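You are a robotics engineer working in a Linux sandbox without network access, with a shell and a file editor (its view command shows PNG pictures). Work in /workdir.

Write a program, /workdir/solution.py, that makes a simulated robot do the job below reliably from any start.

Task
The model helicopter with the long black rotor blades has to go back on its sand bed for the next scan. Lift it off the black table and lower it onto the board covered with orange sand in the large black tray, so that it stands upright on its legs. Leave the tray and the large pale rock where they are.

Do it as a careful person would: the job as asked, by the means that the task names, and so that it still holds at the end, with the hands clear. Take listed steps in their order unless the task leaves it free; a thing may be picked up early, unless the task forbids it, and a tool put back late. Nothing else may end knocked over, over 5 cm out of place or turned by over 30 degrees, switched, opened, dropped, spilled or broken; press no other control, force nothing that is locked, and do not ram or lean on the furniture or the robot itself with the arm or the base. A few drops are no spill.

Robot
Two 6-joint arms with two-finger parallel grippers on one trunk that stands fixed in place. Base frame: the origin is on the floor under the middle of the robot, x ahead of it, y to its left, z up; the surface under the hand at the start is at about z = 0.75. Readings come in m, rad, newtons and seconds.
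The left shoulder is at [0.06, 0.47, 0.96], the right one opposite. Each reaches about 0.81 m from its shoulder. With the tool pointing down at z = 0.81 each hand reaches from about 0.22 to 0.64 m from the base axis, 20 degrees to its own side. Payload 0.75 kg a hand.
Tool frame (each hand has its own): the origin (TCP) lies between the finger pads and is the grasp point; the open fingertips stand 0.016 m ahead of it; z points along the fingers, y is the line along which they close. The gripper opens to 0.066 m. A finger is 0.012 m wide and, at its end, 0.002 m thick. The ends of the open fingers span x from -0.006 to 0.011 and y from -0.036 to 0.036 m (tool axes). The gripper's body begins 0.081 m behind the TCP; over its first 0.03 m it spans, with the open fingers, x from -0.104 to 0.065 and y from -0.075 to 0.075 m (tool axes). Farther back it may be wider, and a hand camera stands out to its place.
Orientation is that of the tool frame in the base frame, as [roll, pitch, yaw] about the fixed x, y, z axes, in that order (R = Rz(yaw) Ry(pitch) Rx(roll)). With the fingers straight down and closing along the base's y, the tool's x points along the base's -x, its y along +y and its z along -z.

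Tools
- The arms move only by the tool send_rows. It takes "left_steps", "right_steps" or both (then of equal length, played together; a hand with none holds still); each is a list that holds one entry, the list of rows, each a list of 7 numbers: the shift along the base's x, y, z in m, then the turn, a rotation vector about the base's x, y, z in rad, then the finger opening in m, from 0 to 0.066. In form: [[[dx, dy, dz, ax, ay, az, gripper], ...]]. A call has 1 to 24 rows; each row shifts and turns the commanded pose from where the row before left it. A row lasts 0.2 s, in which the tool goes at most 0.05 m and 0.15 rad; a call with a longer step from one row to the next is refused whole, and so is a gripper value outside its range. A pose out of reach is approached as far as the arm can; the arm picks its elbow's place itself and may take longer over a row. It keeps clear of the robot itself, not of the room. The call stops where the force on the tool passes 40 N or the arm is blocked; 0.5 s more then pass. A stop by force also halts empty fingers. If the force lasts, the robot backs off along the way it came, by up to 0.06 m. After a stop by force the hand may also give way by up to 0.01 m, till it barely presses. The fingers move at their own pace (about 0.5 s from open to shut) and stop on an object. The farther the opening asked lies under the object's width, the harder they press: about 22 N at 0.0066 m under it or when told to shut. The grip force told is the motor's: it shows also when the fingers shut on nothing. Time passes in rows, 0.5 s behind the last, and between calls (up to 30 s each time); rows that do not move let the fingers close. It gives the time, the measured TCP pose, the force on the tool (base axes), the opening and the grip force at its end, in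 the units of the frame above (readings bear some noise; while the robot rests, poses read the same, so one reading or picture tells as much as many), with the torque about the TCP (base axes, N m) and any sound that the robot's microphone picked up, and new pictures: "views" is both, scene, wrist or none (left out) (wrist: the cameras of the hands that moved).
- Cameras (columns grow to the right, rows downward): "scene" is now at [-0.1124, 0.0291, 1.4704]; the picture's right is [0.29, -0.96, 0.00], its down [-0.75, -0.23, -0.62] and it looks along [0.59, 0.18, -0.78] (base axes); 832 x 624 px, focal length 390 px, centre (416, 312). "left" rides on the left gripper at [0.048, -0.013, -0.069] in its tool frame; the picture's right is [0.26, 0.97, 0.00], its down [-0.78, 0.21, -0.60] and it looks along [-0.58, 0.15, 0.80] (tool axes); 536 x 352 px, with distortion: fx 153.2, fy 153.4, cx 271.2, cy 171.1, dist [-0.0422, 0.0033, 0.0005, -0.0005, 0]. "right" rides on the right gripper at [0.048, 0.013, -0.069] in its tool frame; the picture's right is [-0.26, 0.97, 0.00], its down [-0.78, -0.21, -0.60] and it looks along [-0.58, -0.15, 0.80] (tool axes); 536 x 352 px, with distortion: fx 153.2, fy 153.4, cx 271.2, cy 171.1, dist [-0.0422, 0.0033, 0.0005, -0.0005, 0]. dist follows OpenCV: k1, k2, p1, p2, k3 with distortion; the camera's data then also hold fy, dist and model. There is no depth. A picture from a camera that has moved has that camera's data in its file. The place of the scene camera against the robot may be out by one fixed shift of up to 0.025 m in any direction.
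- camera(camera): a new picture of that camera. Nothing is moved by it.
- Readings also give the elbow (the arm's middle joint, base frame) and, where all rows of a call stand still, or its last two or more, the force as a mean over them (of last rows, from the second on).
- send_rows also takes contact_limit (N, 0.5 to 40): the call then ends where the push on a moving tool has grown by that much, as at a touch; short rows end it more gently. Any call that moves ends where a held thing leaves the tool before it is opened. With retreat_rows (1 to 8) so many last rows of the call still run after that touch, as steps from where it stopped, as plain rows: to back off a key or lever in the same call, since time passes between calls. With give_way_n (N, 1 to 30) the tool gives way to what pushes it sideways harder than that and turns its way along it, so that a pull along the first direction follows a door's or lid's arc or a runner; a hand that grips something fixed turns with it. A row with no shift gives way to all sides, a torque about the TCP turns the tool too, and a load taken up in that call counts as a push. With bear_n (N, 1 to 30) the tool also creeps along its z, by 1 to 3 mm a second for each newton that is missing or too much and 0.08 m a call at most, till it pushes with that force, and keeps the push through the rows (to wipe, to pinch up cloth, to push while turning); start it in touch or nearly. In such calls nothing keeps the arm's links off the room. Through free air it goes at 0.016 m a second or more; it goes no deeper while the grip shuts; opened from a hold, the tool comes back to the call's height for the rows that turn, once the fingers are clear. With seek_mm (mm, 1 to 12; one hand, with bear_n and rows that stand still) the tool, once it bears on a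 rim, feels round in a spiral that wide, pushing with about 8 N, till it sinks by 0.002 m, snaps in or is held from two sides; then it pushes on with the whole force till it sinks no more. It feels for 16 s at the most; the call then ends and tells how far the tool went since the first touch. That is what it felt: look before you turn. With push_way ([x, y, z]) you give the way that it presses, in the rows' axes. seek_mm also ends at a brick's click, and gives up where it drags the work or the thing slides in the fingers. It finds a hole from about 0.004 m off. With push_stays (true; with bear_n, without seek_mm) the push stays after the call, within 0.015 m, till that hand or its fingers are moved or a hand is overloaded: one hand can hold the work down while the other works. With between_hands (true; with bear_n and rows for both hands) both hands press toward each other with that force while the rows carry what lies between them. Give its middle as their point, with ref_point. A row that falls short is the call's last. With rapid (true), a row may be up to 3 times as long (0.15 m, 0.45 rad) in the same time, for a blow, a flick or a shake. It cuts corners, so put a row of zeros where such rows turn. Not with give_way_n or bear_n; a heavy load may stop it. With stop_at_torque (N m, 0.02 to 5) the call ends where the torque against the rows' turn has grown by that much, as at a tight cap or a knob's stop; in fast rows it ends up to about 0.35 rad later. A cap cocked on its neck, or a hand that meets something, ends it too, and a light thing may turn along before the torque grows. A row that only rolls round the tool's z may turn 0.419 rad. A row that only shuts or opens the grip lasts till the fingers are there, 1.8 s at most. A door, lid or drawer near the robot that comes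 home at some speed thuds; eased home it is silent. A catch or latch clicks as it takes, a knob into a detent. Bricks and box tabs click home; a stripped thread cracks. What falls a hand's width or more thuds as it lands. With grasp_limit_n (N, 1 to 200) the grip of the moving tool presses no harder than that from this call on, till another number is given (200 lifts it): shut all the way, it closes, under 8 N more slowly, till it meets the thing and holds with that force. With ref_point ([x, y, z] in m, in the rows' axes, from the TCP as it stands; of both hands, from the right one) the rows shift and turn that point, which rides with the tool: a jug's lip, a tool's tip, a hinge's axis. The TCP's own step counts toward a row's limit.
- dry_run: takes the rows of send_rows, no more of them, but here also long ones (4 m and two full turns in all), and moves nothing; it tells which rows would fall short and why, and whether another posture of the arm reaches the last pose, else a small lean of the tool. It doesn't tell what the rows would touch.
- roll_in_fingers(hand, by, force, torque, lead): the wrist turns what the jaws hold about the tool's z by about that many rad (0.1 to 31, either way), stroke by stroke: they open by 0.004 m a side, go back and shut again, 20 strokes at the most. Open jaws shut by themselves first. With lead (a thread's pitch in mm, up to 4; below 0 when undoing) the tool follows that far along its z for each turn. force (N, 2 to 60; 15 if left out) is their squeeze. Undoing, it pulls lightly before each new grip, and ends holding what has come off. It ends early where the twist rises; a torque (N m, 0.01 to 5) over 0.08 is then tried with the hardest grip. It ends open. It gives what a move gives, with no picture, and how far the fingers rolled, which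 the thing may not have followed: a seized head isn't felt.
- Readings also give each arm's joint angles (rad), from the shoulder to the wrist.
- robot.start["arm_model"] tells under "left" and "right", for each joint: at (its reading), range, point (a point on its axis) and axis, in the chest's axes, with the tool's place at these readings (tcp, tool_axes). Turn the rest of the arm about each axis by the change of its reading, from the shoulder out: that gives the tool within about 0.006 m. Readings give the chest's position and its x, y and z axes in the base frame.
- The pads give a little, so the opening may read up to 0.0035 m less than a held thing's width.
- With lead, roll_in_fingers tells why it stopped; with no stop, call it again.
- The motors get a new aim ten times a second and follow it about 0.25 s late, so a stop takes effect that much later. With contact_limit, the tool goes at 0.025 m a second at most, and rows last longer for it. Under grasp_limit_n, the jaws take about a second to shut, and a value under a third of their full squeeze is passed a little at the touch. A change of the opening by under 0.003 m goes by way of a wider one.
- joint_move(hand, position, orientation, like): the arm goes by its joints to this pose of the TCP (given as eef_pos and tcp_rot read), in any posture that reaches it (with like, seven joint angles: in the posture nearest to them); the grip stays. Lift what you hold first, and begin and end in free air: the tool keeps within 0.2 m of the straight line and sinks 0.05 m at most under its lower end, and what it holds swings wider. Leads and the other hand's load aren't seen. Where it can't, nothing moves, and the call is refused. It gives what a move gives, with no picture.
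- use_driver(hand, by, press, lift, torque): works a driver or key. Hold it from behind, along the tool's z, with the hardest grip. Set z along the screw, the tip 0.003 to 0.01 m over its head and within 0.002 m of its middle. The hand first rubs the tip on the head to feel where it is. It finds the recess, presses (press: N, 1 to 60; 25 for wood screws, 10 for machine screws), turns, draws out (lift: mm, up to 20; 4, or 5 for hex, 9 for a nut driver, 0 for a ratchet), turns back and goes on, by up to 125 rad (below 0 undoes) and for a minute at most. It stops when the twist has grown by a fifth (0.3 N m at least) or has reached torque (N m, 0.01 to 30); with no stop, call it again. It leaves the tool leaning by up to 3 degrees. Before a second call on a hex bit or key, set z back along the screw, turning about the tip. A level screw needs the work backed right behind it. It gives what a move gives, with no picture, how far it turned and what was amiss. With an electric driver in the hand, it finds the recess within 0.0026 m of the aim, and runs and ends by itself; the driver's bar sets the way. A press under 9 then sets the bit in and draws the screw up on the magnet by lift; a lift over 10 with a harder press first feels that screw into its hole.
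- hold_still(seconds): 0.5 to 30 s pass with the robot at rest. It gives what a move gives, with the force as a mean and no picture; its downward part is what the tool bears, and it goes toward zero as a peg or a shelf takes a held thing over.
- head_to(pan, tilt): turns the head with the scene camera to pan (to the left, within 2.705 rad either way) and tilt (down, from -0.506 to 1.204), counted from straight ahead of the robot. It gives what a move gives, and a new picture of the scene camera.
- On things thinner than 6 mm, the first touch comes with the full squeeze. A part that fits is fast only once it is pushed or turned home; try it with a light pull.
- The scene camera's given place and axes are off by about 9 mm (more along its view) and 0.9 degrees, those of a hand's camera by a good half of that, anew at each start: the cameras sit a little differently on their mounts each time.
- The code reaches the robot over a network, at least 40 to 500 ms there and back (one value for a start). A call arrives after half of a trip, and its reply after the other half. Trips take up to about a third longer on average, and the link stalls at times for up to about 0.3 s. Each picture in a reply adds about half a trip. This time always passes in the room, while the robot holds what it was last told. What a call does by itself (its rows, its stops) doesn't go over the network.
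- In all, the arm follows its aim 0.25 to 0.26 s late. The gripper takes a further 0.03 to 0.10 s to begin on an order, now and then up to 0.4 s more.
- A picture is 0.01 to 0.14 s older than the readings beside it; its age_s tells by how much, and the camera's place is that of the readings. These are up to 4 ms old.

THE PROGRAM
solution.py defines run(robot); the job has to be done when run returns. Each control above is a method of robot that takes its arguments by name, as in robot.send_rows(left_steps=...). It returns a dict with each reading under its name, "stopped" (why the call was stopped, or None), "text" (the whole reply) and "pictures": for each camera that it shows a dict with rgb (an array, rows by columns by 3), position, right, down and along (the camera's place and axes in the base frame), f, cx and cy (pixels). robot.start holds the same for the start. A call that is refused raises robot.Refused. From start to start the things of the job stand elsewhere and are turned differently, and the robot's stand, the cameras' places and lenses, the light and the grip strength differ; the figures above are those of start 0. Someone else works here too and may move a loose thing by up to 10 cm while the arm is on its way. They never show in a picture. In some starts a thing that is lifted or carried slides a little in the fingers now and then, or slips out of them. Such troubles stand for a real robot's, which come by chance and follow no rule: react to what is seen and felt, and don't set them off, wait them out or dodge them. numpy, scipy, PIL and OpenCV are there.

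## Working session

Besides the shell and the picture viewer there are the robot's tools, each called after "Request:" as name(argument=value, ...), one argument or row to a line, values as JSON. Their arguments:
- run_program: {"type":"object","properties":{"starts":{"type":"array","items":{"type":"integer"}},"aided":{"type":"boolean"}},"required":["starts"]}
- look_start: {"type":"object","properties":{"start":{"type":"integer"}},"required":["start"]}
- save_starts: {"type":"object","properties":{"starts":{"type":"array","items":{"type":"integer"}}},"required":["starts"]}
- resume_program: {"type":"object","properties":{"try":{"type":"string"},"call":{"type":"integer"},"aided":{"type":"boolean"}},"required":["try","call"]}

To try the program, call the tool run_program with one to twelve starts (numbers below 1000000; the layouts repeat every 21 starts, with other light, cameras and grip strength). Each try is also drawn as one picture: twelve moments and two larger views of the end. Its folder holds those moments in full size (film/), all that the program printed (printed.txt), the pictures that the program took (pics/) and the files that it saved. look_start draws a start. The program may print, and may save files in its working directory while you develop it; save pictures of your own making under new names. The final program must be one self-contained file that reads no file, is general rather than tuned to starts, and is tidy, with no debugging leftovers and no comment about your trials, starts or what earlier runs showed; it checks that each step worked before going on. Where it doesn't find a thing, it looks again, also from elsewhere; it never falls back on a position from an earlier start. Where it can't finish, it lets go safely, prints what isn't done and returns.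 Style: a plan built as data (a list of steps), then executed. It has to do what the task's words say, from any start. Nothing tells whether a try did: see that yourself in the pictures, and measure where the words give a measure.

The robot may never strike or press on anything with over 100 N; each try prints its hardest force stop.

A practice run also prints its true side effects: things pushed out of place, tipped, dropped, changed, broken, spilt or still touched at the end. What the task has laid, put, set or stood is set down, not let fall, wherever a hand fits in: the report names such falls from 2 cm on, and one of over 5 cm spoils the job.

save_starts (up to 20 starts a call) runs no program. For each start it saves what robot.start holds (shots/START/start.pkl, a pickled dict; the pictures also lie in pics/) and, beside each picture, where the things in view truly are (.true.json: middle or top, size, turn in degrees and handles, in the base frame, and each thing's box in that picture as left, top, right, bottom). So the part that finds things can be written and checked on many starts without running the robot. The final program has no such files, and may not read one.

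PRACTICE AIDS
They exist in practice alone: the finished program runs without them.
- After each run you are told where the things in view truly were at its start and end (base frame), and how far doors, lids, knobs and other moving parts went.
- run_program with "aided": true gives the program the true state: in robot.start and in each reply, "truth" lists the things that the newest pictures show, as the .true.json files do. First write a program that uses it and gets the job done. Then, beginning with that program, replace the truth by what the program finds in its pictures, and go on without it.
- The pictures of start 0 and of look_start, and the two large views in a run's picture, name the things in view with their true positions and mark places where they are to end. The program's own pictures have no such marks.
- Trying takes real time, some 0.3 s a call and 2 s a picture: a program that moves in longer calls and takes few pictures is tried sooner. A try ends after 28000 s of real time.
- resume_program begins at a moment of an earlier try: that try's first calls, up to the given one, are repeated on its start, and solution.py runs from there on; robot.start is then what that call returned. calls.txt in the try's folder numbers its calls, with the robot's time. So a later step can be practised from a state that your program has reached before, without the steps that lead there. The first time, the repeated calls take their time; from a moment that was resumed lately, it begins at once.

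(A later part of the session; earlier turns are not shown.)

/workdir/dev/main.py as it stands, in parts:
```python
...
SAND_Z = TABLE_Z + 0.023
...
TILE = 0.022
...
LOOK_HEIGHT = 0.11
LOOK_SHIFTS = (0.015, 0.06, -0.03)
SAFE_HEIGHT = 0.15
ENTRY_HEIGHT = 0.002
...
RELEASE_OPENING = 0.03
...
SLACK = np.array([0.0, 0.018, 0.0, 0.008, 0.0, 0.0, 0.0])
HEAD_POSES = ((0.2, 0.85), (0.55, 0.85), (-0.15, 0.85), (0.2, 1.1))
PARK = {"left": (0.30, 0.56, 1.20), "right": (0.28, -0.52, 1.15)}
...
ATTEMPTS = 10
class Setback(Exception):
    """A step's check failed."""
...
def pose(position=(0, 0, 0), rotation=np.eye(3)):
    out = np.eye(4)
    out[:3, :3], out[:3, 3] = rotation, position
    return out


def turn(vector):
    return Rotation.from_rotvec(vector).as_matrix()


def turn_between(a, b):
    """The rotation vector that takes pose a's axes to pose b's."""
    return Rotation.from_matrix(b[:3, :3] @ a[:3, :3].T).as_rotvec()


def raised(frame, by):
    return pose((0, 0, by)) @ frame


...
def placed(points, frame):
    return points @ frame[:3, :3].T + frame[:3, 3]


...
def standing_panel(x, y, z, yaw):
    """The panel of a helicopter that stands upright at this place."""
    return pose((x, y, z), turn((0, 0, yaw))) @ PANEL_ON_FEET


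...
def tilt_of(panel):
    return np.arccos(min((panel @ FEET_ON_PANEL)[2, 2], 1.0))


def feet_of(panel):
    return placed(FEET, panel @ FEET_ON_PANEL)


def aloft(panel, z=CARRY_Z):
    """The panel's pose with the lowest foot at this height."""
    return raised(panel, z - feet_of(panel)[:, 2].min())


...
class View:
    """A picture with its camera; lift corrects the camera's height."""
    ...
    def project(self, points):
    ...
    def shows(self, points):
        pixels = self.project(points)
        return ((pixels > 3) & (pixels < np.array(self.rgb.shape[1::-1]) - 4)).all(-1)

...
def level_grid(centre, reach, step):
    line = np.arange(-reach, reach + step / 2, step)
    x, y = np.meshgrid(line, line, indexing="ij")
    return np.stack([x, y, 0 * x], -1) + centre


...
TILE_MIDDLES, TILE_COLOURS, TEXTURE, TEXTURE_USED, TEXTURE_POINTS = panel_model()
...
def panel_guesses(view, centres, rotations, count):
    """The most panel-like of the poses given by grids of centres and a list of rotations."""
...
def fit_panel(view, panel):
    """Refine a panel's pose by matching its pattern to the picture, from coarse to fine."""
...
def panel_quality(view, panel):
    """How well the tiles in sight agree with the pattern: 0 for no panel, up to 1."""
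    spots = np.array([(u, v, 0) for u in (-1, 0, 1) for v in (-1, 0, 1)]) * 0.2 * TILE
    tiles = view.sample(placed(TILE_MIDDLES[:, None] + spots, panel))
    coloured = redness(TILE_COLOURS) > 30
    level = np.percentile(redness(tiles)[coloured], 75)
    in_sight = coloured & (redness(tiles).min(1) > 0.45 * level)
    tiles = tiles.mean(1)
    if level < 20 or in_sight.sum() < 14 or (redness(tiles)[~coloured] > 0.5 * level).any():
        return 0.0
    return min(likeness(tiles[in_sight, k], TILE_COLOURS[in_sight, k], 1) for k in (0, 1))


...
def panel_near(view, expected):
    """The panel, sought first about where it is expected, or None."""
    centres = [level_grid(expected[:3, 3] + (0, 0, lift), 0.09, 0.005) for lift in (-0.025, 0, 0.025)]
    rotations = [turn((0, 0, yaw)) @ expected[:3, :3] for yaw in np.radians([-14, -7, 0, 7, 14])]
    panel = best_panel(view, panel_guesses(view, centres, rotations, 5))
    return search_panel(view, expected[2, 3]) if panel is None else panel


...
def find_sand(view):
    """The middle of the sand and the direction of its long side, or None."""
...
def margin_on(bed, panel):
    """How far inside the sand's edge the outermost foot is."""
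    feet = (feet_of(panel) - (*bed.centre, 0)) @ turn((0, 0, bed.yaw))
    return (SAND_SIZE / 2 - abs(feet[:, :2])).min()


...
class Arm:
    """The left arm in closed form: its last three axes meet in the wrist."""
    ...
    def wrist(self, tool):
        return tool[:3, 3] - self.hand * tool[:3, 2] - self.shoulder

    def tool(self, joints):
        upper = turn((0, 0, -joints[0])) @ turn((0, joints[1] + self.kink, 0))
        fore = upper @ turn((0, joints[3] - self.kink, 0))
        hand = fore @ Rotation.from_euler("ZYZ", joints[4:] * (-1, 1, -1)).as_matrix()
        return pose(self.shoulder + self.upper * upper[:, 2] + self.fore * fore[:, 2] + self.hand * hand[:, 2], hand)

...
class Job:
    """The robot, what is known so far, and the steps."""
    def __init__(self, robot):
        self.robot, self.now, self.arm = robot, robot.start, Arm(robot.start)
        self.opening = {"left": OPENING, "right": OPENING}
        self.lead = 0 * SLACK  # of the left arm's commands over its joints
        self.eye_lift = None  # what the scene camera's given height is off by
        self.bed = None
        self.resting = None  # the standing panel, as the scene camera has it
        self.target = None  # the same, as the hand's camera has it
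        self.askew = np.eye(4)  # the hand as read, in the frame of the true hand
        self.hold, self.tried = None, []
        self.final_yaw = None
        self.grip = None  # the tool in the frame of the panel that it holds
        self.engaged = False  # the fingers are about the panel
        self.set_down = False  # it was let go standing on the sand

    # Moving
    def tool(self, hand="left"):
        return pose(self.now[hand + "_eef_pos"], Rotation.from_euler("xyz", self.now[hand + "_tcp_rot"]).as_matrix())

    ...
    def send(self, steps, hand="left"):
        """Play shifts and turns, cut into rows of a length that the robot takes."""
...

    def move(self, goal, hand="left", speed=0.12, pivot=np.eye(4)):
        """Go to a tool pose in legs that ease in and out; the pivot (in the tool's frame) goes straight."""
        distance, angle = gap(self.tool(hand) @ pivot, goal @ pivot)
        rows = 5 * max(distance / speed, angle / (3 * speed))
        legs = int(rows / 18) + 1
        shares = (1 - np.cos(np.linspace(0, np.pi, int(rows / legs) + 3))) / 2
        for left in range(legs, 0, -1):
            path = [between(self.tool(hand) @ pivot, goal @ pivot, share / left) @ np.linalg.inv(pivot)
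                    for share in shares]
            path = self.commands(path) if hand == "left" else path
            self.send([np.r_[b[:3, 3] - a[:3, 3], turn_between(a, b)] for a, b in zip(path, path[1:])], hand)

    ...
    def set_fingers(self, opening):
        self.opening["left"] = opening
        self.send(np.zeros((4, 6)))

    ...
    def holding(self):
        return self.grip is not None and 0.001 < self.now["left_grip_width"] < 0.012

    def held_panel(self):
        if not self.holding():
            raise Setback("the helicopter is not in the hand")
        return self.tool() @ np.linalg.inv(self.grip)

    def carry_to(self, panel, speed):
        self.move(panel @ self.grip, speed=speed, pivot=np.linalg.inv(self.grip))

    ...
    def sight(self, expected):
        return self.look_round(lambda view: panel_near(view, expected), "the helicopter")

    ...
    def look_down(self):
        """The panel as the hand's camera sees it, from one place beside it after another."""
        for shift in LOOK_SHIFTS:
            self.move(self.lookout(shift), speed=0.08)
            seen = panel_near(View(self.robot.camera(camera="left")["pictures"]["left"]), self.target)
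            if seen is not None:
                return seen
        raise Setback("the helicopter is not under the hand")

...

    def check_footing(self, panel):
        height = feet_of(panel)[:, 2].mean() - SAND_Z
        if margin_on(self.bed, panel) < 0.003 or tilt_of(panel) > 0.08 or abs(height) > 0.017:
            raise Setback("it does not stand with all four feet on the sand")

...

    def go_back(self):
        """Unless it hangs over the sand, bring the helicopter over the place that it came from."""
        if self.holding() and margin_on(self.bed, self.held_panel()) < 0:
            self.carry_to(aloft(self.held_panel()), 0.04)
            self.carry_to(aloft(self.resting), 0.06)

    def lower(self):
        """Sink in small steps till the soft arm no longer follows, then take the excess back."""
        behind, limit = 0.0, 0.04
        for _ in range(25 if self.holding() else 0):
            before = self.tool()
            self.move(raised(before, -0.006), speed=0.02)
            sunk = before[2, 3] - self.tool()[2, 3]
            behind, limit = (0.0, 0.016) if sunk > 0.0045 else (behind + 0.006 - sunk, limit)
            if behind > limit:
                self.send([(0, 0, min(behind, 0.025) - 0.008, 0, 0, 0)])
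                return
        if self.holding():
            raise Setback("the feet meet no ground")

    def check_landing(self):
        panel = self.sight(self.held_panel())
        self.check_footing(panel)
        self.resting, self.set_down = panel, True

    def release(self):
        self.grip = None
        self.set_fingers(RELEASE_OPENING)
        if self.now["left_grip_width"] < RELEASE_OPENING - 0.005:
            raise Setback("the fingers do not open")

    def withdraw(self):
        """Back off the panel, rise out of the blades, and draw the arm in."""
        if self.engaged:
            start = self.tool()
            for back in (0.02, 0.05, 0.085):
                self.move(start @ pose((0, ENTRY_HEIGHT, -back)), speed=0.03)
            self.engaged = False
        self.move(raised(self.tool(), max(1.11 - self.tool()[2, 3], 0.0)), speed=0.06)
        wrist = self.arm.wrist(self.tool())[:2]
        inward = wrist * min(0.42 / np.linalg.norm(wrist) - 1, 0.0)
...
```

View /workdir/pics/m.png

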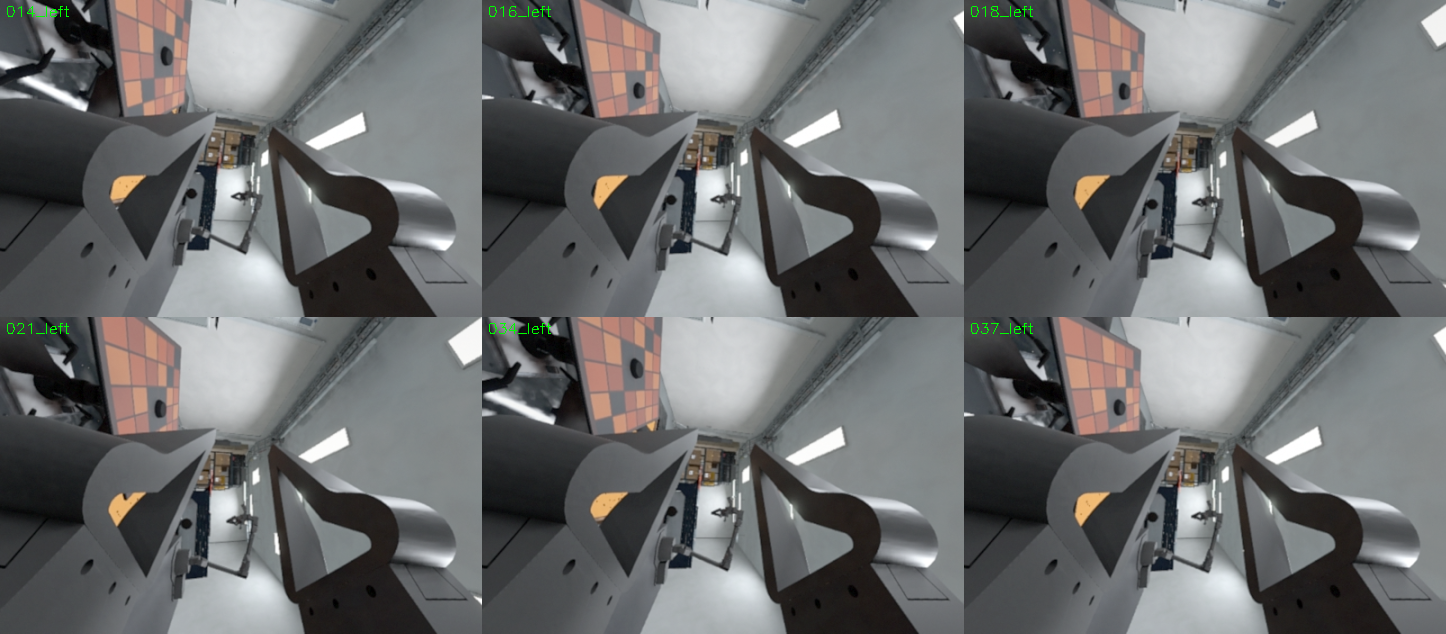

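```bash
cd /workdir && cat > dev/wr.py <<'E'
import sys,pickle,glob; sys.path.insert(0,'dev')
from main import *
np.set_printoptions(precision=1,suppress=True,linewidth=200)
S=[]
for d in sorted(glob.glob('runs/00[5-9]*')+glob.glob('runs/0[1-9]*')):
    try: st,log=pickle.load(open(d+'/log.pkl','rb'))
    except Exception: continue
    for i,(n,names,kw,r) in enumerate(log,1):
        p=r.get('pictures',{}).get('left')
        h=[t for t in r.get('truth',[]) if t['name']=='model helicopter']
        if p is None or not h or names[0]!='measure': continue
        h=h[0]; P=standing_panel(*h['centre'][:2],h['centre'][2]-0.119,np.radians(h['yaw']))
        S.append((d[5:],i,p,P))
pickle.dump(S,open('dev/wrist.pkl','wb')); print(len(S))
E
python dev/wr.py; cat > dev/t10.py <<'E'
import sys,pickle,glob; sys.path.insert(0,'dev')
from main import *
np.set_printoptions(precision=1,suppress=True,linewidth=200)
ims=[]
for d,i,p,P in pickle.load(open('dev/wrist.pkl','rb')):
    if len(sys.argv)>1 and not any(a in d for a in sys.argv[1:]): continue
    v=View({**p,'rgb':cv2.imdecode(p['rgb'],1)}); f=panel_near(v,P)
    if f is None: print(d,i,None); continue
    print(d,i,'hub',v.project(f[:3,3]).round(),(f[:3,3]-P[:3,3])*1e3,np.degrees(turn_between(P,f)),round(float(panel_quality(v,f)),2))
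    im=cv2.resize(v.rgb[:180,80:260,::-1].astype('uint8'),None,fx=2.5,fy=2.5,interpolation=cv2.INTER_CUBIC)
    g=np.array([(a,b,0) for a in range(-3,4) for b in range(-3,4)])*TILE
    for q in v.project(placed(g,f)): cv2.circle(im,tuple(int(x) for x in (q+0.5-(80,0))*2.5),2,(0,255,0),-1)
    ims.append(im)
ims=ims[:6]
while len(ims)%3: ims.append(ims[0]*0)
cv2.imwrite('pics/m.png',np.vstack([np.hstack(ims[i:i+3]) for i in range(0,len(ims),3)]))
E
python dev/t10.py; python dev/t10.py start15 >/dev/null
```

```text
39
007_start0 11 hub [164.  47.] [16.8  7.6 12.4] [-3.5 -4.5  2.1] 0.95
007_start0 13 hub [172. 104.] [18.4  7.1  9.8] [-3.6 -4.5  1.9] 0.94
007_start13 12 hub [151.  82.] [ 9.7 -3.2 -8.9] [-1.  -0.4 -1.6] 0.93
007_start13 14 hub [176. 102.] [  6.3 -13.8 -13. ] [ 0.2  0.  -0.5] 0.88
007_start4 10 hub [178.  46.] [ 1.2 17.6  0.7] [-1.6  0.4  2.6] 0.94
007_start4 12 hub [174.  98.] [ 5.9 16.8  1.8] [-1.9 -0.2  2.5] 0.93
007_start5 12 hub [167. 104.] [-17.3   0.9  -9.7] [ 1.4  2.4 -1.6] 0.86
007_start7 12 hub [164.  94.] [-21.   18.8 -17.9] [0.2 2.6 4.3] 0.96
007_start7 14 hub [173.  96.] [-11.8  35.2 -27.2] [3.2 2.4 5.9] 0.92
007_start7 65 hub [182.  34.] [34.1 12.3  8.3] [-1.5 -0.6  3.1] 0.93
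007_start7 67 hub [170.  99.] [35.4  6.9  5.6] [-1.6  0.6  2.6] 0.95
007_start8 12 hub [148.  59.] [ 5.5 16.2  1.6] [-0.2  1.7  0.2] 0.85
007_start8 14 hub [172.  97.] [ 6.4 16.8  1.3] [-0.4  1.5  0.6] 0.84
008_start10 10 hub [151.  31.] [10.3 18.  -4.4] [0.3 2.1 2.7] 0.97
008_start10 12 hub [173.  99.] [ 19.5 -11.7 -22.6] [-3.7 -0.2  5.9] 0.86
008_start11 10 hub [164. 108.] [ 8.7  0.4 -4.9] [ 0.4 -3.   0.4] 0.97
008_start11 12 hub [168.  99.] [ 10.4 -11.5 -13.2] [-1.9 -2.6 -0.7] 0.92
008_start11 14 hub [177. 104.] [ 8.5 -0.7 -6. ] [ 0.3 -3.   0.8] 0.96
008_start11 16 hub [167.  96.] [ 9.3  3.4 -2.4] [ 0.7 -3.1  0.7] 0.97
008_start12 11 hub [176.  87.] [8.  8.3 1.1] [ 0.3 -1.2 -0.9] 0.96
008_start12 13 hub [175. 101.] [8.4 7.8 0.7] [ 0.2 -1.2 -0.9] 0.97
008_start14 10 hub [159. 106.] [6.  9.8 0.2] [-0.1 -1.7  0.4] 0.92
008_start14 12 hub [174. 103.] [ 6.5 11.6  0.9] [ 0.  -1.7  0.5] 0.93
008_start15 11 hub [183.  62.] [-0.3  7.5  1. ] [-0.6  0.1 -0.6] 0.91
008_start15 13 hub [172.  98.] [ 15.6 -11.2  -8.1] [-2.8 -2.8  1.1] 0.92
008_start15 15 hub [176.  98.] [ 20.5 -16.   -9.6] [-3.7 -2.7  0.7] 0.89
008_start15 17 hub [175.  99.] [11.5 -3.6 -4.8] [ 2.7 -0.4  1.8] 0.73
008_start15 28 hub [169.  57.] [ 0.1  8.9 -0.5] [-0.3  0.4 -0.4] 0.93
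008_start15 30 hub [170.  97.] [ 21.9 -17.6 -14.3] [-3.2 -4.5  4.3] 0.88
008_start19 10 hub [181.  91.] [-19.9 -14.5  -8.8] [-0.1  4.1 -1.5] 0.91
008_start19 12 hub [172. 102.] [-18.8 -13.9  -7.3] [ 0.   4.  -1.2] 0.94
008_start19 58 hub [186.  83.] [-18.3  -7.6  -8.4] [ 2.4  2.5 -0.6] 0.97
008_start19 60 hub [171.  96.] [-16.1  -7.8  -7.8] [ 2.1  2.6 -0.3] 0.97
008_start19 112 hub [172.  92.] [-16.6 -21.5  -8. ] [-1.2  4.5 -1.9] 0.84
008_start19 114 hub [173. 101.] [-15.3 -19.5  -7.1] [-1.   4.7 -2.1] 0.86
008_start6 10 hub [170.  86.] [-16.   -2.4  -9.5] [ 0.4  3.8 -0.9] 0.96
008_start6 12 hub [172. 101.] [-15.   -1.1  -8.5] [ 0.5  3.9 -0.7] 0.96
008_start9 11 hub [174.  80.] [-11.6 -13.7  -7.7] [-1.1  4.  -0.6] 0.87
008_start9 13 hub [173. 100.] [-10.7 -15.9  -7.1] [-1.5  3.9 -0.4] 0.88
```

View /workdir/pics/m.png

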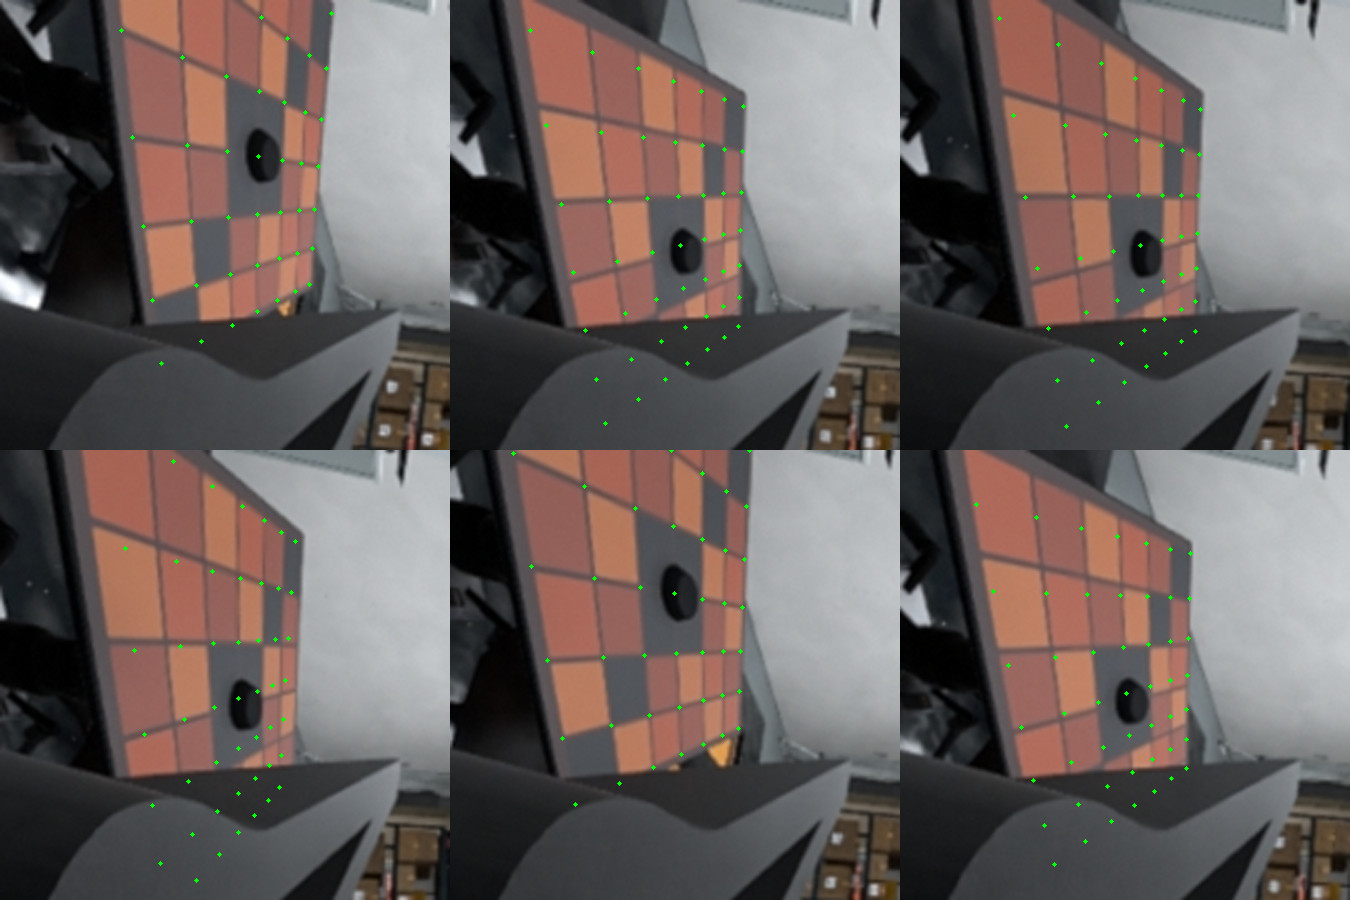

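```bash
cd /workdir && sed -i "s/cv2.imdecode(p\['rgb'\],1)})/cv2.imdecode(p['rgb'],1)[:116]})/; s/v.rgb\[:180,80:260,::-1\]/cv2.imdecode(p['rgb'],1)[:180,80:260,::-1]/" dev/t10.py && python dev/t10.py; python dev/t10.py start15 >/dev/null; python - <<'E'
import pickle,cv2,numpy as np
S=pickle.load(open('/workdir/dev/wrist.pkl','rb'))
seen=set();ims=[]
for d,i,p,P in S:
    if d in seen: continue
    seen.add(d); im=cv2.imdecode(p['rgb'],1)[90:150,80:260,::-1].copy(); im[26,::3]=(0,255,0); ims.append(cv2.resize(im,None,fx=2,fy=2))
ims=ims[:12]
cv2.imwrite('/workdir/pics/m2.png',np.vstack([np.hstack(ims[i:i+4]) for i in range(0,12,4)]))
E
```

```text
007_start0 11 None
007_start0 13 hub [172. 103.] [18.3  6.8  9.5] [-3.6 -4.5  2. ] 0.96
007_start13 12 hub [152.  85.] [10.6  8.8  0. ] [ 1.  -1.9 -0.2] 0.95
007_start13 14 hub [175. 106.] [11.1  8.4 -1.6] [ 0.8 -1.9 -0.2] 0.96
007_start4 10 hub [178.  46.] [ 1.1 17.7  0.8] [-1.6  0.5  2.5] 0.94
007_start4 12 hub [174.  99.] [ 3.6 18.5  3.6] [-1.7  0.2  2.5] 0.93
007_start5 12 hub [167. 104.] [-16.5  -0.2 -10.4] [ 1.2  2.2 -1.6] 0.91
007_start7 12 hub [164.  95.] [-23.6  13.3 -15. ] [-0.7  2.9  4.3] 0.97
007_start7 14 hub [173.  99.] [-21.7  12.6 -15.9] [-0.6  2.9  4.2] 0.97
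007_start7 65 hub [182.  34.] [34.1 12.4  8.3] [-1.4 -0.6  3.1] 0.93
007_start7 67 hub [170. 100.] [35.2 12.1  8.3] [-1.7 -0.5  3. ] 0.95
007_start8 12 hub [148.  59.] [ 5.1 16.8  2. ] [-0.1  1.7  0.4] 0.88
007_start8 14 hub [172.  97.] [ 6.4 16.9  1.3] [-0.4  1.5  0.4] 0.89
008_start10 10 hub [151.  31.] [10.2 18.7 -3.9] [0.4 2.3 2.5] 0.97
008_start10 12 hub [173. 102.] [13.2 17.5 -3. ] [-0.1  2.2  2.8] 0.96
008_start11 10 hub [164. 109.] [ 8.5  3.  -3.1] [ 0.8 -3.4  1. ] 0.96
008_start11 12 hub [169. 102.] [ 9.1  4.1 -2.7] [ 0.8 -3.2  0.9] 0.96
008_start11 14 hub [177. 105.] [ 8.   3.8 -3.4] [ 1.  -3.   0.9] 0.96
008_start11 16 hub [167.  96.] [ 9.1  4.6 -1.6] [ 0.9 -3.2  0.8] 0.96
008_start12 11 hub [176.  87.] [7.8 9.4 1.8] [ 0.5 -1.2 -0.9] 0.96
008_start12 13 hub [175. 101.] [8.3 9.2 1.6] [ 0.4 -1.2 -0.8] 0.96
008_start14 10 None
008_start14 12 hub [174. 103.] [ 6.5 11.7  0.9] [ 0.  -1.8  0.6] 0.94
008_start15 11 hub [183.  62.] [-1.1  8.3  1.5] [-0.5  0.3 -0.6] 0.92
008_start15 13 hub [172. 100.] [1.2 7.5 1.6] [-0.6  0.  -0.8] 0.93
008_start15 15 hub [176. 101.] [0.8 8.1 1.4] [-0.7  0.1 -0.7] 0.91
008_start15 17 hub [176. 101.] [2.1 6.9 0.5] [-0.9  0.1 -0.8] 0.89
008_start15 28 hub [169.  57.] [-0.5  9.5 -0.1] [-0.2  0.5 -0.3] 0.93
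008_start15 30 hub [170. 100.] [ 2.6  8.3 -0.5] [-0.7  0.3 -0.5] 0.93
008_start19 10 hub [181.  91.] [-20.1 -14.1  -8.5] [-0.1  4.1 -1.4] 0.93
008_start19 12 hub [172. 102.] [-18.9 -13.5  -7.1] [ 0.1  4.  -1.2] 0.94
008_start19 58 hub [186.  83.] [-18.3  -7.5  -8.4] [ 2.4  2.5 -0.5] 0.97
008_start19 60 hub [171.  96.] [-16.1  -7.5  -7.6] [ 2.2  2.5 -0.2] 0.97
008_start19 112 hub [172.  92.] [-16.9 -20.3  -7.6] [-1.2  4.7 -2.3] 0.92
008_start19 114 hub [173. 101.] [-15.4 -18.9  -6.8] [-0.9  4.8 -1.9] 0.9
008_start6 10 hub [170.  86.] [-16.2  -2.   -9.2] [ 0.5  3.8 -0.9] 0.96
008_start6 12 hub [172. 101.] [-14.8  -1.3  -8.7] [ 0.5  3.8 -0.6] 0.96
008_start9 11 hub [174.  80.] [-11.  -15.1  -8.2] [-1.4  4.  -0.6] 0.9
008_start9 13 hub [173. 100.] [-10.6 -15.1  -6.8] [-1.5  4.1 -0.9] 0.91
```

View /workdir/pics/m2.png

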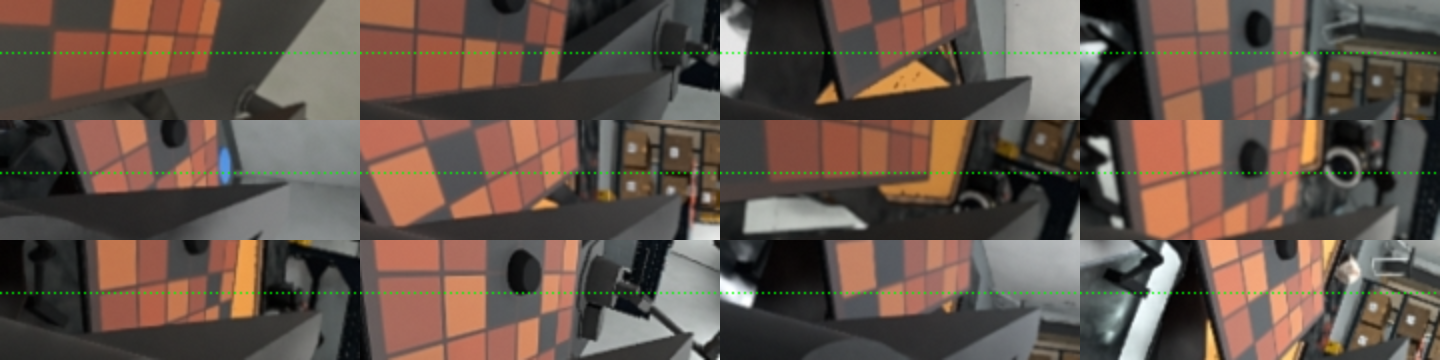

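```bash
cd /workdir && cat > dev/t11.py <<'E'
import sys,pickle,glob; sys.path.insert(0,'dev')
from main import *
np.set_printoptions(precision=1,suppress=True,linewidth=200)
for d,i,p,P in pickle.load(open('dev/wrist.pkl','rb')):
    if (d,i) not in (('007_start0',11),('008_start14',10)): continue
    full=panel_near(View({**p,'rgb':cv2.imdecode(p['rgb'],1)}),P)
    for crop in (116,120):
        v=View({**p,'rgb':cv2.imdecode(p['rgb'],1)[:crop]})
        f=fit_panel(v,full); print(d,crop,'from good',panel_quality(v,f), v.shows(placed(TILE_MIDDLES,f)).sum())
        centres = [level_grid(P[:3, 3] + (0, 0, lift), 0.09, 0.005) for lift in (-0.025, 0, 0.025)]
        rotations = [turn((0, 0, yaw)) @ P[:3, :3] for yaw in np.radians([-14, -7, 0, 7, 14])]
        for g in panel_guesses(v,centres,rotations,5):
            f=fit_panel(v,g); print('  ',(g[:3,3]-full[:3,3])*1e3,(f[:3,3]-full[:3,3])*1e3,round(float(panel_quality(v,f)),2))
E
python dev/t11.py
```

```text
007_start0 116 from good 0.0 20
   [ -6.8 -17.6 -12.4] [0.3 0.6 0.5] 0.0
   [ 8.2 17.4 12.6] [0.5 0.9 0.6] 0.0
   [ -6.8 -12.6 -12.4] [0.3 0.6 0.5] 0.0
   [13.2 17.4 12.6] [0.5 0.9 0.6] 0.0
   [-31.8 -42.6 -37.4] [-10.1 -10.8 -11.4] 0.0
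007_start0 120 from good 0.0 20
   [-11.8 -12.6 -12.4] [0.3 0.6 0.5] 0.0
   [-11.8  -7.6 -12.4] [0.3 0.7 0.6] 0.0
   [ -6.8 -12.6 -12.4] [0.3 0.6 0.5] 0.0
   [ 8.2 17.4 12.6] [0.5 0.9 0.6] 0.0
   [13.2 17.4 12.6] [0.5 0.9 0.6] 0.0
008_start14 116 from good 0.0 17
   [ 4.  -9.8 -0.2] [0.3 1.  0.4] 0.0
   [-1.  -9.8 -0.2] [0.3 1.  0.4] 0.0
   [-1.  -4.8 -0.2] [0.3 1.  0.4] 0.0
   [ -6.  -44.8 -25.2] [ 0.3 -0.1  0.2] 0.0
   [-21.  -44.8 -25.2] [0.2 0.9 0.4] 0.0
008_start14 120 from good 0.93430847 18
   [ 4.   0.2 -0.2] [0.3 1.  0.4] 0.93
   [ 4.   0.2 -0.2] [0.3 1.1 0.5] 0.93
   [ 4.  -4.8 -0.2] [0.3 1.  0.5] 0.93
   [-11.  -49.8 -25.2] [0.3 1.  0.5] 0.93
   [-21.  -44.8 -25.2] [0.3 1.  0.5] 0.93
```

```bash
cd /workdir && cat > dev/t12.py <<'E'
import sys,pickle,glob,numpy as np
sys.path.insert(0,'dev')
from scipy.spatial.transform import Rotation as Rot
import main as M
out=[]
for d in sorted(glob.glob('runs/0*')):
    try: st,log=pickle.load(open(d+'/log.pkl','rb'))
    except Exception: continue
    arm=M.Arm(st); q0=None
    for i,(n,names,kw,r) in enumerate(log,1):
        if 'left_eef_pos' not in r: continue
        q=np.array(r['left_joint angles'])
        if q0 is not None and 'left_steps' in kw:
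            T=M.pose(r['left_eef_pos'],Rot.from_euler('xyz',r['left_tcp_rot']).as_matrix())
            F=np.linalg.norm(r['left_ft_force']); nr=len(kw['left_steps'][0])
            if (r['stopped'] or F>26.5) : out.append((F,f"{d[5:]} {i} {names[0]} rows {nr} d {np.linalg.norm(arm.wrist(T)):.3f} q3 {q0[3]:.2f} dq {np.round(np.delete(q-q0,2),2).tolist()} F {F:.0f} {r['left_ft_force']} {'STOP' if r['stopped'] else ''}"))
        q0=q
for F,s in out: print(s)
print(arm.upper,arm.fore,arm.hand,arm.kink,arm.shoulder)
E
python dev/t12.py
```

```text
Traceback (most recent call last):
  File "/workdir/dev/t12.py", line 10, in <module>
    for i,(n,names,kw,r) in enumerate(log,1):
          ^^^^^^^^^^^^^^
ValueError: not enough values to unpack (expected 4, got 2)
```

```bash
cd /workdir && sed -i "s/    arm=M.Arm(st); q0=None/    if len(log[0])!=4: continue\n    arm=M.Arm(st); q0=None/" dev/t12.py && python dev/t12.py
```

```text
004_start2 3 clear_view rows 8 d 0.590 q3 1.51 dq [-0.0, 0.19, -0.85, 0.0, 0.63, 0.0] F 36 [-19.6, 11.4, -28.1] 
004_start2 37 aim rows 5 d 0.569 q3 0.74 dq [0.01, -0.02, 0.16, 0.15, 0.01, -0.19] F 22 [-17.0, 13.7, 0.4] STOP
005_start2 3 clear_view rows 8 d 0.589 q3 1.51 dq [-0.0, 0.19, -0.84, 0.0, 0.63, 0.0] F 34 [-19.2, 11.4, -25.9] 
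007_start13 28 carry rows 14 d 0.557 q3 1.57 dq [0.22, 0.32, -0.56, 0.0, -0.35, 0.24] F 27 [-22.1, 14.9, -3.2] 
007_start13 31 aim rows 5 d 0.548 q3 1.00 dq [0.01, 0.0, 0.07, 0.05, -0.01, -0.07] F 30 [24.8, -15.1, -9.1] 
007_start13 33 aim rows 4 d 0.546 q3 1.07 dq [0.01, -0.02, 0.02, 0.03, 0.0, -0.03] F 28 [22.5, -13.6, -9.5] 
007_start7 28 carry rows 13 d 0.581 q3 1.07 dq [0.06, 0.16, -0.3, -0.07, -0.35, -0.1] F 30 [-12.0, 27.5, -2.1] 
007_start7 43 withdraw rows 5 d 0.564 q3 0.89 dq [0.03, -0.03, 0.06, 0.0, 0.03, 0.02] F 29 [12.4, -25.0, -7.0] 
007_start7 44 withdraw rows 7 d 0.553 q3 0.94 dq [0.05, -0.04, 0.09, 0.01, 0.06, 0.05] F 27 [10.2, -23.6, -7.3] 
007_start7 46 withdraw rows 15 d 0.592 q3 1.10 dq [0.0, -0.14, -0.48, 0.12, -0.08, -0.61] F 30 [-8.1, 27.6, -7.4] 
007_start8 27 carry rows 13 d 0.564 q3 1.81 dq [0.13, 0.47, -0.86, -0.25, 0.14, 0.42] F 31 [-25.3, 18.5, -1.9] 
007_start8 43 withdraw rows 5 d 0.543 q3 1.03 dq [-0.02, -0.04, 0.09, 0.0, -0.03, -0.03] F 29 [23.4, -15.9, -7.8] 
008_start10 25 carry rows 13 d 0.557 q3 1.57 dq [0.22, 0.33, -0.56, -0.08, 0.19, 0.25] F 27 [-22.3, 13.9, -3.9] 
008_start10 43 withdraw rows 5 d 0.535 q3 1.10 dq [-0.03, -0.04, 0.07, -0.01, -0.03, -0.03] F 27 [21.8, -13.9, -5.9] 
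008_start14 26 carry rows 14 d 0.556 q3 1.62 dq [0.2, 0.35, -0.62, 0.05, -0.36, 0.14] F 27 [-20.9, 16.2, -1.8] 
008_start14 41 withdraw rows 5 d 0.538 q3 1.04 dq [-0.02, -0.06, 0.11, 0.01, 0.04, -0.03] F 27 [20.7, -15.5, -7.2] 
008_start15 44 carry rows 12 d 0.552 q3 1.71 dq [0.15, 0.36, -0.66, -0.28, -0.11, 0.38] F 27 [-21.6, 16.1, -2.2] 
008_start19 25 carry rows 13 d 0.577 q3 1.73 dq [0.1, 0.54, -0.91, -0.46, -0.09, 0.57] F 30 [-23.6, 17.7, -3.2] 
008_start19 28 aim rows 5 d 0.566 q3 0.82 dq [0.01, -0.0, 0.11, 0.04, 0.01, -0.09] F 22 [-17.4, 12.1, -3.7] STOP
008_start19 30 lift rows 3 d 0.577 q3 0.73 dq [0.0, -0.02, 0.09, 0.03, 0.0, -0.06] F 13 [-9.9, 7.3, -4.0] STOP
008_start19 46 withdraw rows 5 d 0.553 q3 0.95 dq [-0.02, -0.06, 0.09, 0.03, -0.02, -0.04] F 27 [19.6, -17.8, -4.2] 
008_start19 80 aim rows 3 d 0.561 q3 0.94 dq [-0.01, 0.0, 0.03, 0.01, -0.01, -0.02] F 32 [22.7, -21.1, -8.7] 
008_start19 92 withdraw rows 5 d 0.545 q3 1.02 dq [-0.02, -0.06, 0.08, 0.04, -0.02, -0.05] F 31 [21.6, -19.5, -9.2] 
008_start19 93 withdraw rows 7 d 0.517 q3 1.10 dq [-0.04, -0.11, 0.19, 0.08, -0.05, -0.12] F 27 [19.3, -16.6, -8.8] 
008_start19 128 carry rows 19 d 0.553 q3 1.91 dq [0.31, 0.51, -0.87, -0.1, -0.23, 0.3] F 27 [-20.3, 17.2, -1.4] 
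008_start19 131 aim rows 5 d 0.540 q3 1.04 dq [0.0, -0.01, 0.1, 0.03, 0.03, -0.05] F 17 [-13.0, 10.3, -2.2] STOP
008_start19 133 lift rows 3 d 0.549 q3 1.00 dq [0.0, -0.04, 0.07, 0.02, 0.01, -0.02] F 32 [24.4, -19.3, -7.0] 
008_start9 27 carry rows 13 d 0.567 q3 1.59 dq [0.18, 0.37, -0.68, -0.13, -0.24, 0.26] F 29 [-22.3, 17.8, -0.9] 
008_start9 44 withdraw rows 5 d 0.545 q3 0.97 dq [-0.02, -0.06, 0.13, 0.02, 0.05, -0.04] F 28 [20.6, -16.4, -8.4] 
0.3058879206506854 0.2999958333043977 0.19971171723261508 0.19571889075162896 [0.06   0.4698 0.9599]
```

```bash
cd /workdir && cp dev/main.py dev/main_v1.py && python - <<'E'
import re
s=open('dev/main.py').read()
def rep(a,b,n=1):
    global s
    assert s.count(a)==n,(a,s.count(a))
    s=s.replace(a,b)
rep("LOOK_SHIFTS = (0.015, 0.06, -0.03)","LOOK_SHIFTS = (0.03, -0.005, 0.065)")
rep("""HEAD_POSES =""","""GROUND_PUSH = 6.0  # N: more than friction reads as upward force on a sinking, loaded hand
FINGER_ROW = 120  # the hand camera's picture shows the fingers from this row down
HEAD_POSES =""")
rep("in_sight.sum() < 14","in_sight.sum() < 12")
rep("""        self.set_down = False  # it was let go standing on the sand
""","")
rep("""        rows = 5 * max(distance / speed, angle / (3 * speed))
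""","""        rows = 5 * max(distance / speed, angle / (3 * speed), self.folding_time(goal) if hand == "left" else 0)
""")
rep("""    def move(self, goal,""",'''    def folding_time(self, goal):
        """The stretched arm has to fold slowly, or its own friction reads as an overload."""
        now, then = (np.linalg.norm(self.arm.wrist(tool)) for tool in (self.tool(), goal))
        return (now - max(then, 0.52)) / 0.005

    def move(self, goal,''')
rep("""            seen = panel_near(View(self.robot.camera(camera="left")["pictures"]["left"]), self.target)
""","""            picture = self.robot.camera(camera="left")["pictures"]["left"]
            seen = panel_near(View({**picture, "rgb": picture["rgb"][:FINGER_ROW]}), self.target)
""")
a=s.index("    def check_footing"); b=s.index("    # Steps")
s=s[:a]+'''    def on_sand(self, panel):
        """Whether the helicopter stands upright with all four feet on the sand."""
        height = feet_of(panel)[:, 2].mean() - SAND_Z
        return margin_on(self.bed, panel) > 0.003 and tilt_of(panel) < 0.08 and abs(height) < 0.017

'''+s[b:]
a=s.index("    def go_back"); 
s=s[:a]+'''    def go_back(self):
        """Unless it hangs over the sand, bring the helicopter over the place that it came from."""
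        if margin_on(self.bed, self.held_panel()) < 0:
            self.carry_to(aloft(self.held_panel()), 0.04)
            self.carry_to(aloft(self.resting), 0.06)

    def lower(self):
        """Sink in small steps till the arm stays behind and the ground pushes back; then ease off."""
        behind = 0.0
        for _ in range(30):
            before = self.held_panel()
            self.move(raised(self.tool(), -0.006), speed=0.02)
            sunk = before[2, 3] - self.held_panel()[2, 3]
            behind = 0.0 if sunk > 0.0045 else behind + 0.006 - sunk
            if behind > 0.05 or (behind > 0.01 and self.now["left_ft_force"][2] > GROUND_PUSH):
                self.send([(0, 0, 0.008, 0, 0, 0)])
                return
        raise Setback("the feet meet no ground")

    def check_landing(self):
        if not self.on_sand(self.sight(self.held_panel())):
            raise Setback("they are not all on the sand")

    def release(self):
        self.set_fingers(RELEASE_OPENING)
        if self.now["left_grip_force"] > 0.6:
            self.set_fingers(0.0)
            raise Setback("it still hangs on the fingers")
        self.grip = None

    def withdraw(self):
        """Back off the panel with open fingers, rise out of the blades, and draw the arm in."""
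        if self.engaged:
            self.grip = None
            if self.opening["left"] < RELEASE_OPENING:
                self.set_fingers(RELEASE_OPENING)
            start = self.tool()
            for back in (0.02, 0.05, 0.085):
                self.move(start @ pose((0, ENTRY_HEIGHT, -back)), speed=0.03)
            self.engaged = False
        if self.tried:
            self.move(raised(self.tool(), max(1.11 - self.tool()[2, 3], 0.0)), speed=0.06)
            wrist = self.arm.wrist(self.tool())[:2]
            inward = wrist * min(0.42 / np.linalg.norm(wrist) - 1, 0.0)
            self.move(pose((*inward, max(1.18 - self.tool()[2, 3], 0.0))) @ self.tool(), speed=0.08)


SURVEY = [
    ("draw the hand clear", Job.withdraw),
    ("move the hands out of the view", Job.clear_view),
    ("find the helicopter", Job.find_helicopter),
    ("find the sand bed", Job.find_bed),
]
TAKE = [
    ("choose the side to take it from", Job.choose_side),
    ("measure its panel against the hand", Job.measure),
    ("sink between the blades", Job.sink),
    ("pinch the panel", Job.pinch),
]
PLACE = [
    ("lift it", Job.lift),
    ("carry it over the tray", Job.carry),
    ("square it to the sand", Job.aim),
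    ("lower it onto the sand", Job.lower),
    ("find its feet in place", Job.check_landing),
    ("let go", Job.release),
]
PUT_BACK = [
    ("bring it over level ground", Job.go_back),
    ("set it down", Job.lower),
    ("let go", Job.release),
]


def execute(job, plan):
    """Do the steps in their order; tell whether all of them worked."""
    for name, step in plan:
        try:
            step(job)
        except (Setback, job.robot.Refused) as reason:
            print(f"Could not {name}: {reason}")
            return False
    return True


def run(robot):
    """Survey, take and place, until a survey with the hands clear finds the job done."""
    job = Job(robot)
    for attempt in range(ATTEMPTS + 1):
        if not execute(job, SURVEY):
            continue
        if job.on_sand(job.resting):
            print(f"Done: it stands with its feet {1000 * margin_on(job.bed, job.resting):.0f} mm inside the sand's"
                  f" edge, leaning by {np.degrees(tilt_of(job.resting)):.1f} degrees.")
            return
        if attempt < ATTEMPTS and execute(job, TAKE):
            for plan in 3 * [PLACE] + 3 * [PUT_BACK]:
                if job.holding():
                    execute(job, plan)
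    print("Not done: the helicopter is not known to stand upright on the sand.")
'''
open('dev/main.py','w').write(s)
E
cat > dev/t13.py <<'E'
import sys,pickle,glob; sys.path.insert(0,'dev')
from main import *
np.set_printoptions(precision=0,suppress=True,linewidth=200)
for d in sorted(glob.glob('runs/'+sys.argv[1]+'*')):
    st,log=pickle.load(open(d+'/log.pkl','rb')); b0=None; o=[]
    for i,(n,names,kw,r) in enumerate(log,1):
        p=r.get('pictures',{}).get('scene')
        if p is None: continue
        b=find_sand(View({**p,'rgb':cv2.imdecode(p['rgb'],1)}))
        if b0 is None: b0=b; continue
        o.append(names[0][:3]+(' None' if b is None else ' %.0f,%.0f,%.1f'%(*(1e3*(b.centre-b0.centre)),np.degrees(b.yaw-b0.yaw))))
    print(d[5:],' | '.join(o[2:]))
E
python dev/t13.py 008
```

```text
008_start10 mea -1,0,0.0 | sin -1,0,0.0 | pin -1,0,0.0 | lif -1,0,0.0 | car -1,-0,0.2 | car -1,-2,-0.3 | car -1,1,0.3 | aim -1,1,0.3 | aim -1,1,0.3 | che -12,1,0.0 | cle -1,1,-0.4 | ins -1,1,-0.4 | ins -1,1,-0.4
008_start11 mea -0,-0,-0.3 | sin -0,-0,-0.3 | pin -0,-0,-0.3 | lif 1,-0,-0.2 | car 1,-0,0.1 | car -1,-2,-0.4 | car -3,2,-0.6 | aim -1,2,-0.6 | aim -7,2,-0.6 | che -9,1,-0.2 | cle -1,-0,-0.1 | ins -1,-1,-0.2 | ins -1,-0,-0.1
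008_start12 mea 0,0,0.0 | sin 0,0,0.0 | pin 0,0,0.0 | lif 0,0,0.0 | car 0,0,0.0 | car -6,0,0.0 | car 0,0,0.0 | aim 0,0,0.0 | aim 0,0,0.0 | che -12,0,0.0 | cle 0,2,0.0 | ins 0,2,0.0 | ins 0,2,0.0
008_start14 mea 1,2,0.4 | sin 1,2,0.4 | pin 1,2,0.4 | lif 0,0,-0.0 | car 1,0,0.4 | car -1,0,0.4 | car -0,1,-0.0 | aim -0,1,-0.0 | aim -0,1,-0.1 | che 1,0,-0.1 | cle 0,1,0.0 | ins 0,1,0.0 | ins 0,1,0.0
008_start15 cle 0,0,0.0 | fin -0,0,0.0 | fin -0,0,0.0 | mea -0,0,0.0 | sin -0,0,0.0 | pin -0,0,0.0 | lif 0,0,0.0 | car 0,-0,0.1 | car -1,-1,-0.3 | car -7,1,0.2 | aim -7,1,0.2 | aim -22,2,0.2 | che -6,1,0.6 | cle 0,1,0.3 | ins -0,1,0.3 | ins 0,1,0.3
008_start19 mea 0,0,0.0 | sin 0,0,0.0 | pin 0,0,0.0 | lif -0,-0,0.1 | car 0,0,0.2 | car -1,-1,0.1 | car -1,0,0.2 | aim -1,0,0.2 | cle 0,0,0.2 | fin 0,0,0.2 | fin 0,0,0.2 | mea 0,0,0.2 | sin -13,0,-0.0 | pin -22,1,-0.2 | lif -3,0,0.1 | car 0,-0,0.1 | car -2,2,0.2 | car 0,1,0.1 | aim 0,1,0.1 | aim -1,2,0.1 | aim -2,1,0.0 | aim -1,2,0.1 | che -6,2,0.0 | cle 0,0,0.0 | ins 0,0,0.0 | ins 0,0,0.0 | cle 0,0,0.0 | fin 0,0,0.0 | fin 0,0,0.0 | mea 0,0,0.0 | sin 0,0,0.0 | pin 0,0,0.0 | lif -0,-0,0.0 | car -0,-0,0.0 | car -0,-0,0.0 | car -1,-0,-0.1 | aim -1,-0,0.0 | lif -1,0,0.1 | car -1,-0,0.0 | car -1,-0,0.0 | car -1,-0,-0.0 | aim -1,-0,-0.1 | aim -1,-0,-0.1 | che -7,0,0.3 | cle -1,0,0.0 | ins -1,0,0.0 | ins -1,0,0.0
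008_start6 mea 0,-1,0.0 | sin -0,0,0.0 | pin -0,0,0.0 | lif 0,-1,0.0 | car 0,0,0.0 | car 0,0,0.0 | car 0,0,0.0 | aim 0,0,0.0 | aim 0,0,0.0 | che -8,0,0.0 | cle 0,0,0.0 | ins 0,0,0.0 | ins 0,0,0.0
008_start9 mea 1,-1,0.5 | sin 1,-1,0.5 | pin 1,-1,0.5 | lif 1,-1,0.5 | car 1,-1,0.0 | car -1,1,-0.0 | car -0,-1,0.5 | aim -0,-1,0.5 | aim -6,0,0.5 | che -11,-1,0.5 | cle -0,-1,0.5 | ins -0,-1,0.5 | ins -0,-1,0.5
```

```bash
cd /workdir && cat > dev/t14.py <<'E'
import sys,pickle,glob,json; sys.path.insert(0,'dev')
from main import *
np.set_printoptions(precision=3,suppress=True,linewidth=200)
for d in sorted(glob.glob('shots/*'),key=lambda x:int(x.split('/')[1])):
    try: st=pickle.load(open(d+'/start.pkl','rb'))
    except Exception: continue
    a=Arm(st); L=np.array(st['left_eef_pos']); R=np.array(st['right_eef_pos'])
    H=None
    for f in glob.glob(d+'/pics/*.true.json'):
        T=json.load(open(f)); T=T if isinstance(T,list) else T.get('things',T)
        for t in T:
            if isinstance(t,dict) and t.get('name')=='model helicopter': H=np.array(t['centre'])
    rl=np.linalg.norm(L[:2]-(0.06,0.47)); rr=np.linalg.norm(R[:2]-(0.06,-0.47))
    print(d[6:],'L',L,'R',R,'rl %.2f rr %.2f'%(rl,rr),'d@1.1 %.3f %.3f'%(np.hypot(rl,0.34),np.hypot(rr,0.34)),'H',H, None if H is None else '%.2f %.2f'%(np.linalg.norm(L[:2]-H[:2]),np.linalg.norm(R[:2]-H[:2])))
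E
python dev/t14.py
```

```text
0 L [0.301 0.188 1.12 ] R [ 0.352 -0.036  0.99 ] rl 0.37 rr 0.52 d@1.1 0.503 0.624 H [0.38  0.312 0.869] 0.15 0.35
2 L [0.394 0.27  1.039] R [ 0.287 -0.043  1.07 ] rl 0.39 rr 0.48 d@1.1 0.517 0.592 H [0.489 0.311 0.869] 0.10 0.41
4 L [0.339 0.246 1.097] R [ 0.34  -0.1    0.991] rl 0.36 rr 0.46 d@1.1 0.493 0.575 H [0.533 0.289 0.869] 0.20 0.43
5 L [0.359 0.216 1.054] R [ 0.343 -0.086  0.989] rl 0.39 rr 0.48 d@1.1 0.519 0.586 H [0.528 0.338 0.869] 0.21 0.46
6 L [0.329 0.259 1.081] R [ 0.346 -0.073  0.99 ] rl 0.34 rr 0.49 d@1.1 0.482 0.596 H [0.534 0.371 0.869] 0.23 0.48
7 L [0.401 0.421 1.077] R [ 0.352 -0.028  0.988] rl 0.34 rr 0.53 d@1.1 0.484 0.630 H [0.523 0.401 0.869] 0.12 0.46
8 L [0.434 0.356 1.056] R [ 0.345 -0.078  1.016] rl 0.39 rr 0.48 d@1.1 0.518 0.592 H [0.407 0.321 0.869] 0.04 0.40
9 L [0.393 0.278 1.024] R [ 0.342 -0.091  0.99 ] rl 0.38 rr 0.47 d@1.1 0.513 0.582 H [0.536 0.323 0.869] 0.15 0.46
10 L [0.415 0.358 1.05 ] R [ 0.396 -0.47   1.037] rl 0.37 rr 0.34 d@1.1 0.504 0.478 H [0.432 0.373 0.869] 0.02 0.84
11 L [0.372 0.306 1.101] R [ 0.288 -0.035  1.053] rl 0.35 rr 0.49 d@1.1 0.490 0.598 H [0.493 0.307 0.87 ] 0.12 0.40
12 L [0.326 0.262 1.074] R [ 0.287 -0.036  1.056] rl 0.34 rr 0.49 d@1.1 0.479 0.596 H [0.473 0.303 0.869] 0.15 0.39
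13 L [0.392 0.402 1.051] R [0.29  0.007 1.045] rl 0.34 rr 0.53 d@1.1 0.480 0.629 H [0.383 0.354 0.869] 0.05 0.36
14 L [0.284 0.212 1.12 ] R [ 0.352 -0.035  1.016] rl 0.34 rr 0.52 d@1.1 0.482 0.625 H [0.403 0.291 0.869] 0.14 0.33
15 L [0.441 0.321 1.021] R [ 0.35  -0.05   0.989] rl 0.41 rr 0.51 d@1.1 0.532 0.613 H [0.557 0.335 0.869] 0.12 0.44
17 L [0.454 0.376 1.024] R [ 0.354 -0.011  0.989] rl 0.41 rr 0.55 d@1.1 0.529 0.642 H [0.432 0.343 0.869] 0.04 0.36
18 L [0.413 0.353 1.012] R [ 0.396 -0.47   1.037] rl 0.37 rr 0.34 d@1.1 0.504 0.478 H [0.446 0.316 0.87 ] 0.05 0.79
19 L [0.33  0.258 1.105] R [ 0.285 -0.05   1.054] rl 0.34 rr 0.48 d@1.1 0.483 0.585 H [0.422 0.323 0.869] 0.11 0.40
```

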